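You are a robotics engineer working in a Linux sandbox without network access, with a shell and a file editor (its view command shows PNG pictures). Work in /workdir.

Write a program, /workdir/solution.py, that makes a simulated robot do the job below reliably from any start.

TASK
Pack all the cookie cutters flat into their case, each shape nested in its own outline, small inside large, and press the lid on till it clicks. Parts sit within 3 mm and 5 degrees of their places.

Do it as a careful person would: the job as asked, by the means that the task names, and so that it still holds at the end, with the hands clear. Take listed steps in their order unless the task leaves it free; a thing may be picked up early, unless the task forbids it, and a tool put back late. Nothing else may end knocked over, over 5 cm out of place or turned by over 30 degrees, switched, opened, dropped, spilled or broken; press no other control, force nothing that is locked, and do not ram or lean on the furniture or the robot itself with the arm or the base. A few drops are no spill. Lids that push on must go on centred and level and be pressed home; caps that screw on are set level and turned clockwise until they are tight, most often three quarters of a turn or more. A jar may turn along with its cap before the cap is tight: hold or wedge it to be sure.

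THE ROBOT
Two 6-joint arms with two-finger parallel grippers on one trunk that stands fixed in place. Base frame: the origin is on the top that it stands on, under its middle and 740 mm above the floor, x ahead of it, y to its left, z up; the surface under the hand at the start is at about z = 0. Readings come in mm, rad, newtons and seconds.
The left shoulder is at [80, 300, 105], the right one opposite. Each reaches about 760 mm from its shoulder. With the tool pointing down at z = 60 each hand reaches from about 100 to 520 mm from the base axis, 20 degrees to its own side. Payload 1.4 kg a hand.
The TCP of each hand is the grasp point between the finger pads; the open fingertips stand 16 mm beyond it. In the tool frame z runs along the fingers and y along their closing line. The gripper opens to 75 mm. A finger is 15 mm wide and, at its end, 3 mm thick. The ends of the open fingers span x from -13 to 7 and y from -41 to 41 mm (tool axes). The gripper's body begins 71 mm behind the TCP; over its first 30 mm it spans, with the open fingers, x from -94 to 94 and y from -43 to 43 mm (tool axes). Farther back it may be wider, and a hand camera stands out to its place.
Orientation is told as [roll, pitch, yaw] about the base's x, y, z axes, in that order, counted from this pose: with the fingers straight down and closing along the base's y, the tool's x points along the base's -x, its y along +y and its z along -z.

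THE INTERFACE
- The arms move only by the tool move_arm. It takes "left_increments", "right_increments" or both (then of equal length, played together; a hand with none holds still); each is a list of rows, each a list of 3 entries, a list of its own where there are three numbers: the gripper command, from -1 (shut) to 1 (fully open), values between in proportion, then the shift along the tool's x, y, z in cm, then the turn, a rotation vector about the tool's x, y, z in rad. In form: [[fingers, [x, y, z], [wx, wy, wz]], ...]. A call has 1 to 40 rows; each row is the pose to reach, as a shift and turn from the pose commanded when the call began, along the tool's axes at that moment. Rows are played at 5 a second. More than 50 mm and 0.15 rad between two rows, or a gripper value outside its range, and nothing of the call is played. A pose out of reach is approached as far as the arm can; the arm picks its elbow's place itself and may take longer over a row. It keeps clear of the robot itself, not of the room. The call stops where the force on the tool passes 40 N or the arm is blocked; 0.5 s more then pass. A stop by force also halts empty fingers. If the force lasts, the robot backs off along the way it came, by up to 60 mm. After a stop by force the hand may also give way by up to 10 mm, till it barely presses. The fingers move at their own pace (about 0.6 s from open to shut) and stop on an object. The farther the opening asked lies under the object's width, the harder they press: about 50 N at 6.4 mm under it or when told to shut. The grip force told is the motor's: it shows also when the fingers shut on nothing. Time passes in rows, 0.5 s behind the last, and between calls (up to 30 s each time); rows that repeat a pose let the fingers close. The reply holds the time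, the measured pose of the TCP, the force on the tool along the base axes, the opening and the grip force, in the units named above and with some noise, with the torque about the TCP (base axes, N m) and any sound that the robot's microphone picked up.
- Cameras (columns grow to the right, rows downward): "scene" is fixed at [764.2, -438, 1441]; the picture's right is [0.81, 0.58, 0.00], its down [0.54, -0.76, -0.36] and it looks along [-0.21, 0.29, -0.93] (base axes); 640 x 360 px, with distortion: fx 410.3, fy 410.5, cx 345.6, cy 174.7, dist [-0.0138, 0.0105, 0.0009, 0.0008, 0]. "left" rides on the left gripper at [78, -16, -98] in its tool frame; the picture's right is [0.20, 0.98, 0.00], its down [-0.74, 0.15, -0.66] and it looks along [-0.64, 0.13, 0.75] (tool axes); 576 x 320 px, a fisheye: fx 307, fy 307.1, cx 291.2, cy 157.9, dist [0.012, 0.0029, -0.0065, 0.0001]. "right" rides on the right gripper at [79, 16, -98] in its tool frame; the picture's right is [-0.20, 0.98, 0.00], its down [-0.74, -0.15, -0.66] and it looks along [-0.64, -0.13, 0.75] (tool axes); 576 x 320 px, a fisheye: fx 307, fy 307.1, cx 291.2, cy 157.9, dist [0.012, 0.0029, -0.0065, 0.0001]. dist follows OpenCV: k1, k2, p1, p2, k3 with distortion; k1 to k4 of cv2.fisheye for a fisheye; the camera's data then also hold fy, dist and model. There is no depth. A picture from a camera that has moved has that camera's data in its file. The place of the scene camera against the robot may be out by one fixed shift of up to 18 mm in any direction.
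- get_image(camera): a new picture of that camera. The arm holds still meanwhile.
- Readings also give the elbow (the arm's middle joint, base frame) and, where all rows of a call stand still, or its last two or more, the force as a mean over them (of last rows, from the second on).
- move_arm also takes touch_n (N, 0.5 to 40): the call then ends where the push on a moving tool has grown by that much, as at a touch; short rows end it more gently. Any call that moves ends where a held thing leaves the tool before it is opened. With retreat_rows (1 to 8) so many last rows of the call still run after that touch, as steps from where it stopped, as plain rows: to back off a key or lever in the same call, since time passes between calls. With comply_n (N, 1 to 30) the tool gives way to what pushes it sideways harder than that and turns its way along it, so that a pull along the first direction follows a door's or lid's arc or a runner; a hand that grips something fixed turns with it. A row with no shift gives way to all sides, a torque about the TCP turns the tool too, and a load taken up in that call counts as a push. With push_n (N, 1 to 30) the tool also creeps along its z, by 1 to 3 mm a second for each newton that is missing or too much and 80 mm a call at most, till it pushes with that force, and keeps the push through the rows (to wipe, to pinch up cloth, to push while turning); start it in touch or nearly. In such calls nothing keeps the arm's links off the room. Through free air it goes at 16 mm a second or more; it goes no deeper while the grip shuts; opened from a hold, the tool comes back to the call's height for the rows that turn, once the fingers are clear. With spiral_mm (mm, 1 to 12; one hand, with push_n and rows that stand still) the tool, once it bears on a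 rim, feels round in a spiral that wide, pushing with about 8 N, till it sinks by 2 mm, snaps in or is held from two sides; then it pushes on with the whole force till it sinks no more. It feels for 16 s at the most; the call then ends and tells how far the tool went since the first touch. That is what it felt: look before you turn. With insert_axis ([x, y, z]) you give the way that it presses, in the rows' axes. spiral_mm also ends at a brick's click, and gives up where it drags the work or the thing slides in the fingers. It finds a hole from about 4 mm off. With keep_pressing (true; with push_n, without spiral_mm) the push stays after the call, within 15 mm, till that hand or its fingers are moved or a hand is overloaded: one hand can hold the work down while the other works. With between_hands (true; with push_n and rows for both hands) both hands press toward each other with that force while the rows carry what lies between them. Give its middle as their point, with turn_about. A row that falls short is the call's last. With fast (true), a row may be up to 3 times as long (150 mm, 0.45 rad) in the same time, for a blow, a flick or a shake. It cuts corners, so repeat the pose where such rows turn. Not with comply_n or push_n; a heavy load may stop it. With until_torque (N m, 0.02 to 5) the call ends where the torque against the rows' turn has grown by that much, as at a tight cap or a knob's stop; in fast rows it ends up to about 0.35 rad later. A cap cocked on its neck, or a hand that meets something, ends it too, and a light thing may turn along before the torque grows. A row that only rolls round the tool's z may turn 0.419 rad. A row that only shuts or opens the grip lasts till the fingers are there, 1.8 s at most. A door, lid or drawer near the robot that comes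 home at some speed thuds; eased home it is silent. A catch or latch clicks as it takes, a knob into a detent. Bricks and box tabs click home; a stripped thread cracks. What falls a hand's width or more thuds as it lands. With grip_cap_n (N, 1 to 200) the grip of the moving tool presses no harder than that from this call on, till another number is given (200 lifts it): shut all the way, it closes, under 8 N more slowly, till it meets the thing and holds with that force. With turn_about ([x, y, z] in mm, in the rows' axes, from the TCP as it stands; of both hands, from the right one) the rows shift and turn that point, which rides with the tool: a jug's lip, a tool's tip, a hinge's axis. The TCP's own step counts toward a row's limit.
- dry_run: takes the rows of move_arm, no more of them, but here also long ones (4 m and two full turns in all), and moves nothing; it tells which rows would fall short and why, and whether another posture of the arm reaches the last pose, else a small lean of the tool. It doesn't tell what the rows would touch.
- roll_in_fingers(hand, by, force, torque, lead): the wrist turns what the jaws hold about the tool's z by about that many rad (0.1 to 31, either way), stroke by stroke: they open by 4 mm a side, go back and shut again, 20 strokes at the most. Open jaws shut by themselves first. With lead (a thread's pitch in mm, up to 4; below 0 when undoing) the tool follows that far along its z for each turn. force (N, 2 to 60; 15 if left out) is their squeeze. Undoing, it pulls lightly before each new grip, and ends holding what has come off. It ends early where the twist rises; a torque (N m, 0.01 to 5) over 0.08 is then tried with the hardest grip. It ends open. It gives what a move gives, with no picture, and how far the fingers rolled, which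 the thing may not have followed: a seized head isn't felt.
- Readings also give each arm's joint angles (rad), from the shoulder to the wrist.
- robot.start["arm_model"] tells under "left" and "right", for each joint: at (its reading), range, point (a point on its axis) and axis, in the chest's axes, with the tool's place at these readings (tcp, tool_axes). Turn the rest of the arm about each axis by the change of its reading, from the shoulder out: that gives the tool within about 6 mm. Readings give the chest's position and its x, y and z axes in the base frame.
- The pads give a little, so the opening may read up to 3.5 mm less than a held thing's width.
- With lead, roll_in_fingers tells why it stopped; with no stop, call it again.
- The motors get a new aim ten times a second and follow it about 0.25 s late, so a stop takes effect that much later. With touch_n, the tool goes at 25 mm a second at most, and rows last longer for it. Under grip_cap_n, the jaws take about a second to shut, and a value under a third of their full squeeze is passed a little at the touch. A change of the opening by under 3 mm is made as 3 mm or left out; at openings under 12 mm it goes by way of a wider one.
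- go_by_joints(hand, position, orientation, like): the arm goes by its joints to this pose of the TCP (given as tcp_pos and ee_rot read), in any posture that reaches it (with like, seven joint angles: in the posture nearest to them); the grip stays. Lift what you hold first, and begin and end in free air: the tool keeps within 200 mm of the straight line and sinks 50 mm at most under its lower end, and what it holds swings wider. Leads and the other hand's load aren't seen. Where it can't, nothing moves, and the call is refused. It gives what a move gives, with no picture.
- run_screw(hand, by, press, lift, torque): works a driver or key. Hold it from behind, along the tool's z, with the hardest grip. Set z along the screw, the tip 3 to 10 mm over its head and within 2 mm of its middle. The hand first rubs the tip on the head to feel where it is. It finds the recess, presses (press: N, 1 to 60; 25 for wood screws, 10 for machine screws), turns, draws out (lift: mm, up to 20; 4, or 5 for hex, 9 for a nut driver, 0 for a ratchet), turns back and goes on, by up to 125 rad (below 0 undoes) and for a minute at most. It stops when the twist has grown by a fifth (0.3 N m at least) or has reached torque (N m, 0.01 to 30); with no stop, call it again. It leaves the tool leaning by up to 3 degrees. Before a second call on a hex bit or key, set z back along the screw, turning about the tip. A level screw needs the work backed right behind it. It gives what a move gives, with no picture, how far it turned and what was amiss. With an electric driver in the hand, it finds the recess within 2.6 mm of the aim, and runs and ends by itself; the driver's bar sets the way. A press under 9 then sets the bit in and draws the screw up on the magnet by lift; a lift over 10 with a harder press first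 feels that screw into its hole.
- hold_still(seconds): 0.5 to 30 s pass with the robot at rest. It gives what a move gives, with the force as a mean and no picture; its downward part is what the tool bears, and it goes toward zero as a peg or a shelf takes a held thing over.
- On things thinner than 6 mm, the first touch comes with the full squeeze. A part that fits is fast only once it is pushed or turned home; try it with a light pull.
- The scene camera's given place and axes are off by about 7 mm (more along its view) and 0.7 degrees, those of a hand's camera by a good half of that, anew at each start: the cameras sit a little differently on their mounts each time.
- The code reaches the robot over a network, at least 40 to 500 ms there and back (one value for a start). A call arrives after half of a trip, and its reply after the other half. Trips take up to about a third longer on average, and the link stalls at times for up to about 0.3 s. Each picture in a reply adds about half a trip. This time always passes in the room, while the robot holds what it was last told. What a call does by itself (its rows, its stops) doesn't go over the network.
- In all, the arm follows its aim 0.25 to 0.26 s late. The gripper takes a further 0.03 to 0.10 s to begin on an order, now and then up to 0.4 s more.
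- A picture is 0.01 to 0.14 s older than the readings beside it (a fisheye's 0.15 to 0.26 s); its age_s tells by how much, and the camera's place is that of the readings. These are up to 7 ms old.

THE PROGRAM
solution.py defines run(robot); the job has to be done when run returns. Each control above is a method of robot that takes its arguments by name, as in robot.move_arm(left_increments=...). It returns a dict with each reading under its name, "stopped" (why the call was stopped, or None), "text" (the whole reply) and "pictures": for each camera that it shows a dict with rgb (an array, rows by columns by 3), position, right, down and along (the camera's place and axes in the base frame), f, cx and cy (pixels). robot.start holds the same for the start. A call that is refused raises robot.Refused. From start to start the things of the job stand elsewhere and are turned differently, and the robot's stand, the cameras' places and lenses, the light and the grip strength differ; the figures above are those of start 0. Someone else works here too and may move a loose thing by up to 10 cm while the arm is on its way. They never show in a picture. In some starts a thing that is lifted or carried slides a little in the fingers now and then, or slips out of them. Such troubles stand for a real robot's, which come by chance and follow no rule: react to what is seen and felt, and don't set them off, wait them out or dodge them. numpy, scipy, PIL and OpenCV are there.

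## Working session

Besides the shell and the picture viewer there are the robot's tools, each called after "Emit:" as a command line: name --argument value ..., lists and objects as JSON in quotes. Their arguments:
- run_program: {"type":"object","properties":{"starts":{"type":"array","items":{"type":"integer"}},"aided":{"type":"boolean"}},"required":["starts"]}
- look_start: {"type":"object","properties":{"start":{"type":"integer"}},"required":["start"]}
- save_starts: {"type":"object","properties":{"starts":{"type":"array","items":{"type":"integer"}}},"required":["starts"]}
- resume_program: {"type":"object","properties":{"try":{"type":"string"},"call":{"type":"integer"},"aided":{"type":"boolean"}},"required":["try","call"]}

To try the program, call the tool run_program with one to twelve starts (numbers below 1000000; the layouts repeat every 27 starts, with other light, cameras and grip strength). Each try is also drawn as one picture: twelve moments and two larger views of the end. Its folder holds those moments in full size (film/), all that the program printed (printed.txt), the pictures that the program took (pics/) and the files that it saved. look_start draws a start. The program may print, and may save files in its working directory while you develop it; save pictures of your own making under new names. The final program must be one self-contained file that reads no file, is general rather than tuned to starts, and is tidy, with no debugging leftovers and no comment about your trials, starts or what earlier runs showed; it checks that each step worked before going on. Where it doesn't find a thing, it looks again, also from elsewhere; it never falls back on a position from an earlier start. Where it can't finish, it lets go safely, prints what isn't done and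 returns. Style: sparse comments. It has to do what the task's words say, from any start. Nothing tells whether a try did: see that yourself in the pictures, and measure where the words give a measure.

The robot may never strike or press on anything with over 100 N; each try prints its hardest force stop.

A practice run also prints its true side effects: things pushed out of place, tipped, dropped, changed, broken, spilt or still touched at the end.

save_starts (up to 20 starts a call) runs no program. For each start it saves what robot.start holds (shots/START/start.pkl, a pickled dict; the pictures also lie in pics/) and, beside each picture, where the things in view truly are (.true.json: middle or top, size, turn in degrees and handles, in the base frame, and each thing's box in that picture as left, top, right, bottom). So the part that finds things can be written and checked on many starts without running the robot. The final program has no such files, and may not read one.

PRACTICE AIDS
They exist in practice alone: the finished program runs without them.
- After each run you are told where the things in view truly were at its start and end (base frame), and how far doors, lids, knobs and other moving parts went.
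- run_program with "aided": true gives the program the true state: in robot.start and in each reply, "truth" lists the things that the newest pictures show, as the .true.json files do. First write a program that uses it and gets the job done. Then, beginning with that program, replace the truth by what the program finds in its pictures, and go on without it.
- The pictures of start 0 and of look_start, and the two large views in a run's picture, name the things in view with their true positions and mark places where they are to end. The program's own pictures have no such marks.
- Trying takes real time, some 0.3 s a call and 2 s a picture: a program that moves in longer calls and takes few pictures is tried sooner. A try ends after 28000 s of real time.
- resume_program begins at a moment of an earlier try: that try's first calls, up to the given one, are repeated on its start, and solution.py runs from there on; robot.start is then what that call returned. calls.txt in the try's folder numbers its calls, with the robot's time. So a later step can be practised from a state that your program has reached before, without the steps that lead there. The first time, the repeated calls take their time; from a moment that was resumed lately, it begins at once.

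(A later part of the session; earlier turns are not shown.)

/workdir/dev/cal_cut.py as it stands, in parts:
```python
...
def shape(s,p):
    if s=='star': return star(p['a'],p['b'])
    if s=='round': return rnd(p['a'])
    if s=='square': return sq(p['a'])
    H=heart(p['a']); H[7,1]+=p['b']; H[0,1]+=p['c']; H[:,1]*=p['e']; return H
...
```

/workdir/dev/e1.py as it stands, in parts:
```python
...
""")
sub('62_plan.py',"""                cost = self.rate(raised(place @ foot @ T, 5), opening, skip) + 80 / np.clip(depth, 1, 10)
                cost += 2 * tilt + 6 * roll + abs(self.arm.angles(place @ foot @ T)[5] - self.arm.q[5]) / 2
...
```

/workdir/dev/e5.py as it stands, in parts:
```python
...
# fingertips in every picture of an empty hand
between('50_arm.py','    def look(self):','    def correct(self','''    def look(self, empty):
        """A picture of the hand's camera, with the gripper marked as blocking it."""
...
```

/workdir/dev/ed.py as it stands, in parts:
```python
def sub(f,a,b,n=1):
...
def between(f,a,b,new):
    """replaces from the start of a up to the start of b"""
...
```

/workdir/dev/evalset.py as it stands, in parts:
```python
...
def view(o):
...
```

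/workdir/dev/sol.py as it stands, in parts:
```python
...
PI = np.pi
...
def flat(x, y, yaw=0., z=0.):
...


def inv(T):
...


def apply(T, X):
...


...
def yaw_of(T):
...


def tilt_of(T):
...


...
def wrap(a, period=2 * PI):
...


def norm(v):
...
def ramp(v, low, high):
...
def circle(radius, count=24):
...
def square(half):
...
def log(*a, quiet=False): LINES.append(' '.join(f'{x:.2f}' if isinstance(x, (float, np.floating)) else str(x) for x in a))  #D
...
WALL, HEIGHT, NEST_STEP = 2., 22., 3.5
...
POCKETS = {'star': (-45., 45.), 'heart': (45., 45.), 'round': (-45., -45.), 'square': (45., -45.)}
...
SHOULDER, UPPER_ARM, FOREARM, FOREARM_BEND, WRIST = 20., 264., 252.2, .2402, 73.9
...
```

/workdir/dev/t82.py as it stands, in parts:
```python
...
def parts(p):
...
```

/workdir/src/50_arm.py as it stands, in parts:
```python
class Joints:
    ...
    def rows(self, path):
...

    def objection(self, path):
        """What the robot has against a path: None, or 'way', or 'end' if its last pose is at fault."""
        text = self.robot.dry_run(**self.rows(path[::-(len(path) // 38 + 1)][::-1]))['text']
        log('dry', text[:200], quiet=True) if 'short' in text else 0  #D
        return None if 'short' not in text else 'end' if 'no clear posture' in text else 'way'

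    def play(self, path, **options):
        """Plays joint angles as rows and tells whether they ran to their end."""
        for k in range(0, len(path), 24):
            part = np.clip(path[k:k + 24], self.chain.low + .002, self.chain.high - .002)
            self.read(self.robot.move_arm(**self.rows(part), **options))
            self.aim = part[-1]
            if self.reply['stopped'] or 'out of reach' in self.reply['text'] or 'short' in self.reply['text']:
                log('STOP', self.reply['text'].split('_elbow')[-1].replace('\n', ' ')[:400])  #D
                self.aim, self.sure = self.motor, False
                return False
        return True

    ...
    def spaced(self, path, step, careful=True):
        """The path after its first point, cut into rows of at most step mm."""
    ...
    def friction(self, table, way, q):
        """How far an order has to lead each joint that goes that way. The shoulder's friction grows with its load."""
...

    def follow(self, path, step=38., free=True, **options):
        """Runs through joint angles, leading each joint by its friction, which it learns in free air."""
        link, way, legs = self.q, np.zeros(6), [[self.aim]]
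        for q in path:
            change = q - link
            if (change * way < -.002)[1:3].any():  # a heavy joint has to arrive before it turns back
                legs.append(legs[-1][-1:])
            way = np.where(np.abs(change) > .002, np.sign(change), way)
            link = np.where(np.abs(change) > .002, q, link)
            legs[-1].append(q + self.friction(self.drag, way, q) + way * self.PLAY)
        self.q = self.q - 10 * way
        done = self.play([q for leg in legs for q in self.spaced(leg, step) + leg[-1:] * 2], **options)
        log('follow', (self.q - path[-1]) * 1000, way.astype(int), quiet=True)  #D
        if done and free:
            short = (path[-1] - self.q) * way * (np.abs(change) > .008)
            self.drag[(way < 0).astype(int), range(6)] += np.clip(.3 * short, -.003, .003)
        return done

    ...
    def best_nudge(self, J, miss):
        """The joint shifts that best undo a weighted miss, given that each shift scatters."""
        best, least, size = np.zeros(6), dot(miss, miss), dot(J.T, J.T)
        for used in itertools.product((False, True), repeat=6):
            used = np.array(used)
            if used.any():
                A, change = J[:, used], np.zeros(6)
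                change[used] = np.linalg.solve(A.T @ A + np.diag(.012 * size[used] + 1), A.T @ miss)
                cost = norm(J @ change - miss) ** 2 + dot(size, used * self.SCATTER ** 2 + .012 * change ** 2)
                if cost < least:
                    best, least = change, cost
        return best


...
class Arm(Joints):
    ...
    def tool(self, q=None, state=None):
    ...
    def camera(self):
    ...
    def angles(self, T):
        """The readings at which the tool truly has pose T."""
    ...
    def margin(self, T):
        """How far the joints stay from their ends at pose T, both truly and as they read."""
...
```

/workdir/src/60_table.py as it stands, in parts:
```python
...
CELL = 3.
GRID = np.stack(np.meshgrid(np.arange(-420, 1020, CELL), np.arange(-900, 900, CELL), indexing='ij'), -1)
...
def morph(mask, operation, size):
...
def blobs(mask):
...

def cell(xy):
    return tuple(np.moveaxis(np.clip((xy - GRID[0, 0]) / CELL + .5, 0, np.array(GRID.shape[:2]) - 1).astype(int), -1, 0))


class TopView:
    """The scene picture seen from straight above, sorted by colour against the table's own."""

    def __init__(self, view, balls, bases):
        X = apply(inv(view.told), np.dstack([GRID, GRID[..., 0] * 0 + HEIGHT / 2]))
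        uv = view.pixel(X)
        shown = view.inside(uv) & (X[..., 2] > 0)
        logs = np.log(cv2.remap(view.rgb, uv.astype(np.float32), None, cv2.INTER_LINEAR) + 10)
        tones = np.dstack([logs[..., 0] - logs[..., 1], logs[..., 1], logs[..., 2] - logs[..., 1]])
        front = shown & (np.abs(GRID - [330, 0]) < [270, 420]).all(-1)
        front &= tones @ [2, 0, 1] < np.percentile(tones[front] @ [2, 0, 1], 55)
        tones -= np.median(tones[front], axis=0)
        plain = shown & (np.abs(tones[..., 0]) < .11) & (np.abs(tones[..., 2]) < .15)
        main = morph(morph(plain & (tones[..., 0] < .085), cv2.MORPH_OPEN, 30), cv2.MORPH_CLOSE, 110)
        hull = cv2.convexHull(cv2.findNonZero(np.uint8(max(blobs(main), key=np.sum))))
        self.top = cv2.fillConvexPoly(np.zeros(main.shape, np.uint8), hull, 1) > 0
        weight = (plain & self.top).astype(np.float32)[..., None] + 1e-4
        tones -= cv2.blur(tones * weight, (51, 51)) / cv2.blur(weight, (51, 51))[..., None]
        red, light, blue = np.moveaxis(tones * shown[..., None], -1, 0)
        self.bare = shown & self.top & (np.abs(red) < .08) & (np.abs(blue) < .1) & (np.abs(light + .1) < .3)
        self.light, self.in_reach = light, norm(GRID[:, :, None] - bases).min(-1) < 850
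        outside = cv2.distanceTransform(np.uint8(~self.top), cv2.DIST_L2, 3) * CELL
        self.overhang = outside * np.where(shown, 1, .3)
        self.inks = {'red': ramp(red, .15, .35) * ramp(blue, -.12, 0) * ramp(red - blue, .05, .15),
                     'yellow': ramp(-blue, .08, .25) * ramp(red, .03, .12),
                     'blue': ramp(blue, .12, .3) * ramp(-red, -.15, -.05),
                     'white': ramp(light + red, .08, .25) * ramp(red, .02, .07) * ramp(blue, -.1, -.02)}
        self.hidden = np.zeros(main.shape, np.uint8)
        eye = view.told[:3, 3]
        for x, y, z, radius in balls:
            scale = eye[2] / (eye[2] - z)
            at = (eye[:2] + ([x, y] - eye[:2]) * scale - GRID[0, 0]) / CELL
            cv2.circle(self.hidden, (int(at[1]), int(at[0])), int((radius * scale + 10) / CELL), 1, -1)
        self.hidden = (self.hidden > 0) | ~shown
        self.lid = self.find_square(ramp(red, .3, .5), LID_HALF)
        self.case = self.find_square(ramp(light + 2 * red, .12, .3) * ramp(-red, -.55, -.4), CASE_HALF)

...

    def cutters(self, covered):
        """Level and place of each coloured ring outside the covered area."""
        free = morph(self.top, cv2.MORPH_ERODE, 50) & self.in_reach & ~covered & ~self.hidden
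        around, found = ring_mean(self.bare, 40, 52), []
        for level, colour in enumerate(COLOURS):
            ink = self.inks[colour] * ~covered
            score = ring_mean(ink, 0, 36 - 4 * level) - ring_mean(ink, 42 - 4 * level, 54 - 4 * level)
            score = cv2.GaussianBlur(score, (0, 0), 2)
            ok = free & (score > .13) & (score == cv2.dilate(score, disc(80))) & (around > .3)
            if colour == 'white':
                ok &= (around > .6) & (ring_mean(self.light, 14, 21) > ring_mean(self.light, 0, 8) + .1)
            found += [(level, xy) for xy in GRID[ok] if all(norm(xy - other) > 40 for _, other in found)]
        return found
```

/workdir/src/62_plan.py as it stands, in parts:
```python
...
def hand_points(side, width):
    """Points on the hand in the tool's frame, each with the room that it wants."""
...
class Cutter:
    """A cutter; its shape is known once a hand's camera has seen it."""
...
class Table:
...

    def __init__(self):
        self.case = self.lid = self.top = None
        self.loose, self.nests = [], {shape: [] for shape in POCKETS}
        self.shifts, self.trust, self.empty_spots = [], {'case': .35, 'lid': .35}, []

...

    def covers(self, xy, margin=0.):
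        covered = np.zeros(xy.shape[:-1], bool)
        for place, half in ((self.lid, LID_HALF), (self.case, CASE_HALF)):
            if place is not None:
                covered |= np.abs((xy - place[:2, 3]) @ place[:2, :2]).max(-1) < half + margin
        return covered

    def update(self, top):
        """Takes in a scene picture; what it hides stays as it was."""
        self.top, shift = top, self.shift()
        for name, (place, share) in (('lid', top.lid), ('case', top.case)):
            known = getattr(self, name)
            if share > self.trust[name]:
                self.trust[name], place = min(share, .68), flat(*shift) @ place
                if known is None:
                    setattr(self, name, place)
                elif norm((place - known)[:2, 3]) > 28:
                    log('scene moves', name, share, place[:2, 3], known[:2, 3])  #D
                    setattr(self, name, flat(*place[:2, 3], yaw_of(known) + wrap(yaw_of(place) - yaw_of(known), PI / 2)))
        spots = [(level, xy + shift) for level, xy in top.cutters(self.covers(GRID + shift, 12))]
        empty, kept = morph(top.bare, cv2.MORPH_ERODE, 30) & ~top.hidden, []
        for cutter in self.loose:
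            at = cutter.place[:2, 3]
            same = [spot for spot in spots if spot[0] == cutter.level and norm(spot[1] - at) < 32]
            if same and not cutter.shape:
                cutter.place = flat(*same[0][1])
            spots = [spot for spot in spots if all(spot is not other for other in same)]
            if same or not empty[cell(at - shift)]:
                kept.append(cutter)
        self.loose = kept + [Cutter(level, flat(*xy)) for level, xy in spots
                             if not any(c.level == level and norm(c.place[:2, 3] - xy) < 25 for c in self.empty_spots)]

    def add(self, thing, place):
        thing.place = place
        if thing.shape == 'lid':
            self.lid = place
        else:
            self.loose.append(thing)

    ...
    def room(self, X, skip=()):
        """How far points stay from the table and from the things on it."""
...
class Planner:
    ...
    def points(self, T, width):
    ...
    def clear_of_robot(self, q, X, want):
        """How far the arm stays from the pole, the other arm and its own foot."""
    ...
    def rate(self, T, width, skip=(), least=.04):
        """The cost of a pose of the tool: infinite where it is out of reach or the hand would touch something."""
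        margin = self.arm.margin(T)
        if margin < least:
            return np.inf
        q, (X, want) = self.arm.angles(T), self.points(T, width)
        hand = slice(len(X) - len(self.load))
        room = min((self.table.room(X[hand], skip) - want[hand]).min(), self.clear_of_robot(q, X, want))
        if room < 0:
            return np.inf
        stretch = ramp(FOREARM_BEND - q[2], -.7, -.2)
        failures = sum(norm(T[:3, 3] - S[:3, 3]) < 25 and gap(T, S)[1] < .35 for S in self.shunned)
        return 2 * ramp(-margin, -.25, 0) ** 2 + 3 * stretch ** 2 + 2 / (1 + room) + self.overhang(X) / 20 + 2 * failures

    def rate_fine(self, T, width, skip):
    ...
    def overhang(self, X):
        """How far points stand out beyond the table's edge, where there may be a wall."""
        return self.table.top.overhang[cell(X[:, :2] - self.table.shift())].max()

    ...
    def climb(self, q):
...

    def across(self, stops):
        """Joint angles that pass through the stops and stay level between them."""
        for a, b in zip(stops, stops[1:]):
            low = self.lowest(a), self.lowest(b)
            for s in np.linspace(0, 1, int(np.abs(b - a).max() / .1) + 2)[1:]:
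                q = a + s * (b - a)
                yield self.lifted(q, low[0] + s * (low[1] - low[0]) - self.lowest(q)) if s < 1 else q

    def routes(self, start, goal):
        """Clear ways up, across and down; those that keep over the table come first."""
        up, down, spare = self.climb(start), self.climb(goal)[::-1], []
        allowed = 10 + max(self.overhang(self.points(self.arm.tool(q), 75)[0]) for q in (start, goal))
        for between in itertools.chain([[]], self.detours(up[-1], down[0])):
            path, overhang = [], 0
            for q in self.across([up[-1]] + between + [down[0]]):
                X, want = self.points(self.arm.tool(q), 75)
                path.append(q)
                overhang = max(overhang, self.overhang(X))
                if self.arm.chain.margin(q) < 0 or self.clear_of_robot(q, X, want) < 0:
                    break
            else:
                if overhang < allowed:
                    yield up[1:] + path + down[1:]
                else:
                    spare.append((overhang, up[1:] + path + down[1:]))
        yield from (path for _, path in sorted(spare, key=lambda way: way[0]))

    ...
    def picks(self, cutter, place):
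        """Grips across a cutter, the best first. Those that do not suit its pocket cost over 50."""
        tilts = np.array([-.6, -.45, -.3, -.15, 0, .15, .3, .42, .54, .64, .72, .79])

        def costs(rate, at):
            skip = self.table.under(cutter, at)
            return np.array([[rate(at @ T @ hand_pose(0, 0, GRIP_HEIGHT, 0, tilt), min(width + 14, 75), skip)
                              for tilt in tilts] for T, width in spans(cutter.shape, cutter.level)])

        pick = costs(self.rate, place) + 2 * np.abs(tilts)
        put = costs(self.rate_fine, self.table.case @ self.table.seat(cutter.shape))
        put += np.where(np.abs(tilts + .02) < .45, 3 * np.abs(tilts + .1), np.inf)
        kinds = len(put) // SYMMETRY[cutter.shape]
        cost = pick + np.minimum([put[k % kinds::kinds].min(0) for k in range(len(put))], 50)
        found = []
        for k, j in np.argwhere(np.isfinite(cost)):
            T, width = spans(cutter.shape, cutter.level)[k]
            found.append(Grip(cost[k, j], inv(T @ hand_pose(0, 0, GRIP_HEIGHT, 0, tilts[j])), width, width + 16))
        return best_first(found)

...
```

```bash
cd /workdir/dev; cat ed.py; cat > e7.py <<'E'
from ed import *
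f='60_table.py'
sub(f,"def __init__(self, view, balls, bases):\n        X = apply(inv(view.told), np.dstack([GRID, GRID[..., 0] * 0 + HEIGHT / 2]))",
"def __init__(self, view, camera, balls):\n        X = apply(inv(camera), np.dstack([GRID, GRID[..., 0] * 0 + HEIGHT / 2]))")
sub(f,"""        hull = cv2.convexHull(cv2.findNonZero(np.uint8(max(blobs(main), key=np.sum))))
        self.top = cv2.fillConvexPoly(np.zeros(main.shape, np.uint8), hull, 1) > 0
""","""        self.top = convex(max(blobs(main), key=np.sum))
""")
sub(f,"""        self.light, self.in_reach = light, norm(GRID[:, :, None] - bases).min(-1) < 850
        outside = cv2.distanceTransform(np.uint8(~self.top), cv2.DIST_L2, 3) * CELL
        self.overhang = outside * np.where(shown, 1, .3)
""","""        self.light, self.shown = light, shown
""")
sub(f,"        eye = view.told[:3, 3]\n","        eye = camera[:3, 3]\n")
sub(f,"def cell(xy):","""def convex(mask):
    hull = cv2.convexHull(cv2.findNonZero(np.uint8(mask)))
    return cv2.fillConvexPoly(np.zeros(mask.shape, np.uint8), hull, 1) > 0


def cell(xy):""")
sub(f,"""    def cutters(self, covered):
        \"\"\"Level and place of each coloured ring outside the covered area.\"\"\"
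        free = morph(self.top, cv2.MORPH_ERODE, 50) & self.in_reach & ~covered & ~self.hidden""","""    def cutters(self, covered):
        \"\"\"Level and place of each coloured ring outside the covered area.\"\"\"
        free = morph(self.top, cv2.MORPH_ERODE, 50) & ~covered & ~self.hidden""")
f='62_plan.py'
between(f,"    def __init__(self):\n        self.case = self.lid = self.top = None","    def covers(self, xy","""    def __init__(self, arms):
        self.case = self.lid = self.top = self.overhang = None
        self.loose, self.nests = [], {shape: [] for shape in POCKETS}
        self.shifts, self.trust, self.empty_spots = [], {'case': .35, 'lid': .35}, []
        self.in_reach = np.min([norm(GRID - arm.chain.base[:2]) for arm in arms], 0) < 850
        self.bare, self.open_air = np.zeros((2, *GRID.shape[:2]), bool)
        for arm in arms:
            self.open_air[cell(apply(arm.tool(), hand_points(arm.side, 75)[:, :3])[:, :2])] = True
            self.open_air[cell(arm.chain.base[:2] + square(45))] = True

    def shift(self):
        \"\"\"How far the scene camera stands off its told place, as the working arm sees it.\"\"\"
        return np.median(self.shifts, axis=0) if self.shifts else np.zeros(2)

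    def shift_by(self, step):
        self.shifts = [self.shift() + step]
        self.lid = None if self.lid is None else flat(*step) @ self.lid
        for cutter in self.loose + self.empty_spots:
            cutter.place, cutter.shape = flat(*step) @ cutter.place, None

""")
between(f,"    def update(self, top):","    def add(self, thing, place):","""    def update(self, view, balls):
        \"\"\"Takes in a scene picture; what the robot's balls hide in it stays as it was.\"\"\"
        top = self.top = TopView(view, flat(*self.shift()) @ view.told, balls)
        outside = cv2.distanceTransform(np.uint8(~convex(top.top | self.open_air)), cv2.DIST_L2, 3) * CELL
        self.overhang = outside * np.where(top.shown, 1, .6)
        for name, (place, share) in (('lid', top.lid), ('case', top.case)):
            known = getattr(self, name)
            if share > self.trust[name]:
                self.trust[name] = min(share, .68)
                if known is None:
                    setattr(self, name, place)
                elif norm((place - known)[:2, 3]) > 35:
                    log('scene moves', name, share, place[:2, 3], known[:2, 3])  #D
                    setattr(self, name, flat(*place[:2, 3], yaw_of(known) + wrap(yaw_of(place) - yaw_of(known), PI / 2)))
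        if self.shifts:
            self.bare = np.where(top.hidden, self.bare, top.bare)
            self.list_cutters(top.cutters(self.covers(GRID, 12) | ~self.in_reach))

    def list_cutters(self, spots):
        empty, kept = morph(self.top.bare, cv2.MORPH_ERODE, 30) & ~self.top.hidden, []
        for cutter in self.loose:
            at = cutter.place[:2, 3]
            same = [spot for spot in spots if spot[0] == cutter.level and norm(spot[1] - at) < 36]
            if same and not cutter.shape:
                cutter.place = flat(*same[0][1])
            spots = [spot for spot in spots if all(spot is not other for other in same)]
            if same or not empty[cell(at)]:
                kept.append(cutter)
        self.loose = kept + [Cutter(level, flat(*xy)) for level, xy in spots
                             if not any(c.level == level and norm(c.place[:2, 3] - xy) < 25 for c in self.empty_spots)]

""")
sub(f,"return self.table.top.overhang[cell(X[:, :2] - self.table.shift())].max()","return self.table.overhang[cell(X[:, :2])].max()")
sub(f,"""        room = min((self.table.room(X[hand], skip) - want[hand]).min(), self.clear_of_robot(q, X, want))
        if room < 0:
            return np.inf
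""","""        room, clear = (self.table.room(X[hand], skip) - want[hand]).min(), self.clear_of_robot(q, X, want)
        if min(room, clear) < 0:
            return np.inf
""")
sub(f,"""        return 2 * ramp(-margin, -.25, 0) ** 2 + 3 * stretch ** 2 + 2 / (1 + room) + self.overhang(X) / 20 + 2 * failures
""","""        return (2 * ramp(-margin, -.25, 0) ** 2 + 3 * stretch ** 2 + 2 / (1 + room) + 4 * ramp(-clear, -32, 0) ** 2
                + self.overhang(X) / 20 + 2 * failures)
""")
sub(f,"""        allowed = 10 + max(self.overhang(self.points(self.arm.tool(q), 75)[0]) for q in (start, goal))
""","""        allowed = 10 + max(self.overhang(self.points(self.arm.tool(q), 75)[0]) for q in (start, goal))
        least = min(self.clear_of_robot(up[-1], *self.points(self.arm.tool(up[-1]), 75)) - 3, 0)
""")
sub(f,"if self.arm.chain.margin(q) < 0 or self.clear_of_robot(q, X, want) < 0:","if self.arm.chain.margin(q) < 0 or self.clear_of_robot(q, X, want) < least:")
sub(f,"""    def across(self, stops):""","""    def escapes(self, q):
        \"\"\"Ways up to the travel height: straight, or else after a step away from the robot's own parts.\"\"\"
        yield self.climb(q)[1:]
        for distance in (8, 16, 30):
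            steps = [self.arm.angles(flat(*xy) @ self.arm.tool(q)) for xy in circle(distance, 8)]
            steps.sort(key=lambda step: -self.clear_of_robot(step, *self.points(self.arm.tool(step), 75)))
            yield from (self.climb(step) for step in steps[:5] if self.arm.chain.margin(step) > 0)

    def across(self, stops):""")
sub(f,"""        tilts = np.array([-.6, -.45, -.3, -.15, 0, .15, .3, .42, .54, .64, .72, .79])
""","""        tilts = np.array([-.6, -.45, -.3, -.15, 0, .15, .3, .42, .54, .64, .72, .79])
        if tilt_of(place) > 1:
            tilts = -np.array([.8, 1, 1.2, 1.4, 1.6])
""")
f='50_arm.py'
between(f,"    def objection(self, path):","    def play(self, path","""    def objection(self, path):
        \"\"\"What the robot has against a path: None, or 'way', or 'end' if its last pose is at fault.\"\"\"
        orders = self.in_range(self.orders(path, 38.)[0])
        text = self.robot.dry_run(**self.rows(orders[::-((len(orders) - 1) // 40 + 1)][::-1]))['text']
        log('dry', text[:200], quiet=True) if 'short' in text else 0  #D
        return None if 'short' not in text else 'end' if 'no clear posture' in text else 'way'

    def in_range(self, path):
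        return np.clip(path, self.chain.low + .002, self.chain.high - .002)

""")
sub(f,"part = np.clip(path[k:k + 24], self.chain.low + .002, self.chain.high - .002)","part = self.in_range(path[k:k + 24])")
between(f,"    def follow(self, path","        log('follow'","""    def orders(self, path, step):
        \"\"\"Rows that lead each joint along a path by its friction, with the joints' last ways and changes.\"\"\"
        link, way, legs = self.q, np.zeros(6), [[self.aim]]
        for q in path:
            change = q - link
            if (change * way < -.002)[1:3].any():  # a heavy joint has to arrive before it turns back
                legs.append(legs[-1][-1:])
            way = np.where(np.abs(change) > .002, np.sign(change), way)
            link = np.where(np.abs(change) > .002, q, link)
            legs[-1].append(q + self.friction(self.drag, way, q) + way * self.PLAY)
        return [q for leg in legs for q in self.spaced(leg, step) + leg[-1:] * 2], way, change

    def follow(self, path, step=38., free=True, **options):
        \"\"\"Runs through joint angles and, in free air, learns the joints' friction from where they stop.\"\"\"
        orders, way, change = self.orders(path, step)
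        self.q = self.q - 10 * way
        done = self.play(orders, **options)
""")
sub(f,"""            if used.any():
                A, change""","""            if used.any() and not (used[2] and self.q[2] < FOREARM_BEND + .45):  # a stretched elbow jumps
                A, change""")
E
PYTHONPATH=. python3 e7.py; grep -n 'shift()\|top\.overhang\|TopView' ../src/*.py
```

```text
def sub(f,a,b,n=1):
    f='/workdir/src/'+f; s=open(f).read(); assert s.count(a)>=1,(f,a); open(f,'w').write(s.replace(a,b) if n==0 else s.replace(a,b,n))
def between(f,a,b,new):
    """replaces from the start of a up to the start of b"""
    f='/workdir/src/'+f; s=open(f).read(); i=s.index(a); j=s.index(b,i) if b else len(s); open(f,'w').write(s[:i]+new+s[j:])
../src/60_table.py:36:class TopView:
../src/62_plan.py:124:        self.shifts = [self.shift() + step]
../src/62_plan.py:138:        top = self.top = TopView(view, flat(*self.shift()) @ view.told, balls)
../src/70_hand.py:24:        self.table.update(TopView(View(picture), balls, [arm.chain.base[:2] for arm in arms]))
../src/70_hand.py:27:        log('survey', ' '.join(f'{c.level}{(c.shape or "")[:2]}' for c in self.table.loose), self.table.shift())  #D
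../src/70_hand.py:56:            place[:2, 3] += table.shift()
../src/70_hand.py:207:                    table.shifts.append(table.shift() + (cutter.place - old.place)[:2, 3])
../src/70_hand.py:405:        xy = xy[inner[cell(xy - table.shift())] & (norm(xy) > radius + 110) & (xy[:, 0] > base[0])
../src/75_pack.py:205:                   if table.top.overhang[cell(xy)] < 30 and self.plan.polar(xy)[1] < 780]
```

```bash
cd /workdir && wc -l src/*.py
```

```text
   124 src/10_head.py
     3 src/15_log.py
   137 src/20_parts.py
   199 src/30_view.py
    67 src/40_kin.py
   321 src/50_arm.py
    97 src/60_table.py
   448 src/62_plan.py
   482 src/70_hand.py
   283 src/75_pack.py
   154 src/80_lid.py
    12 src/90_run.py
  2327 total
```

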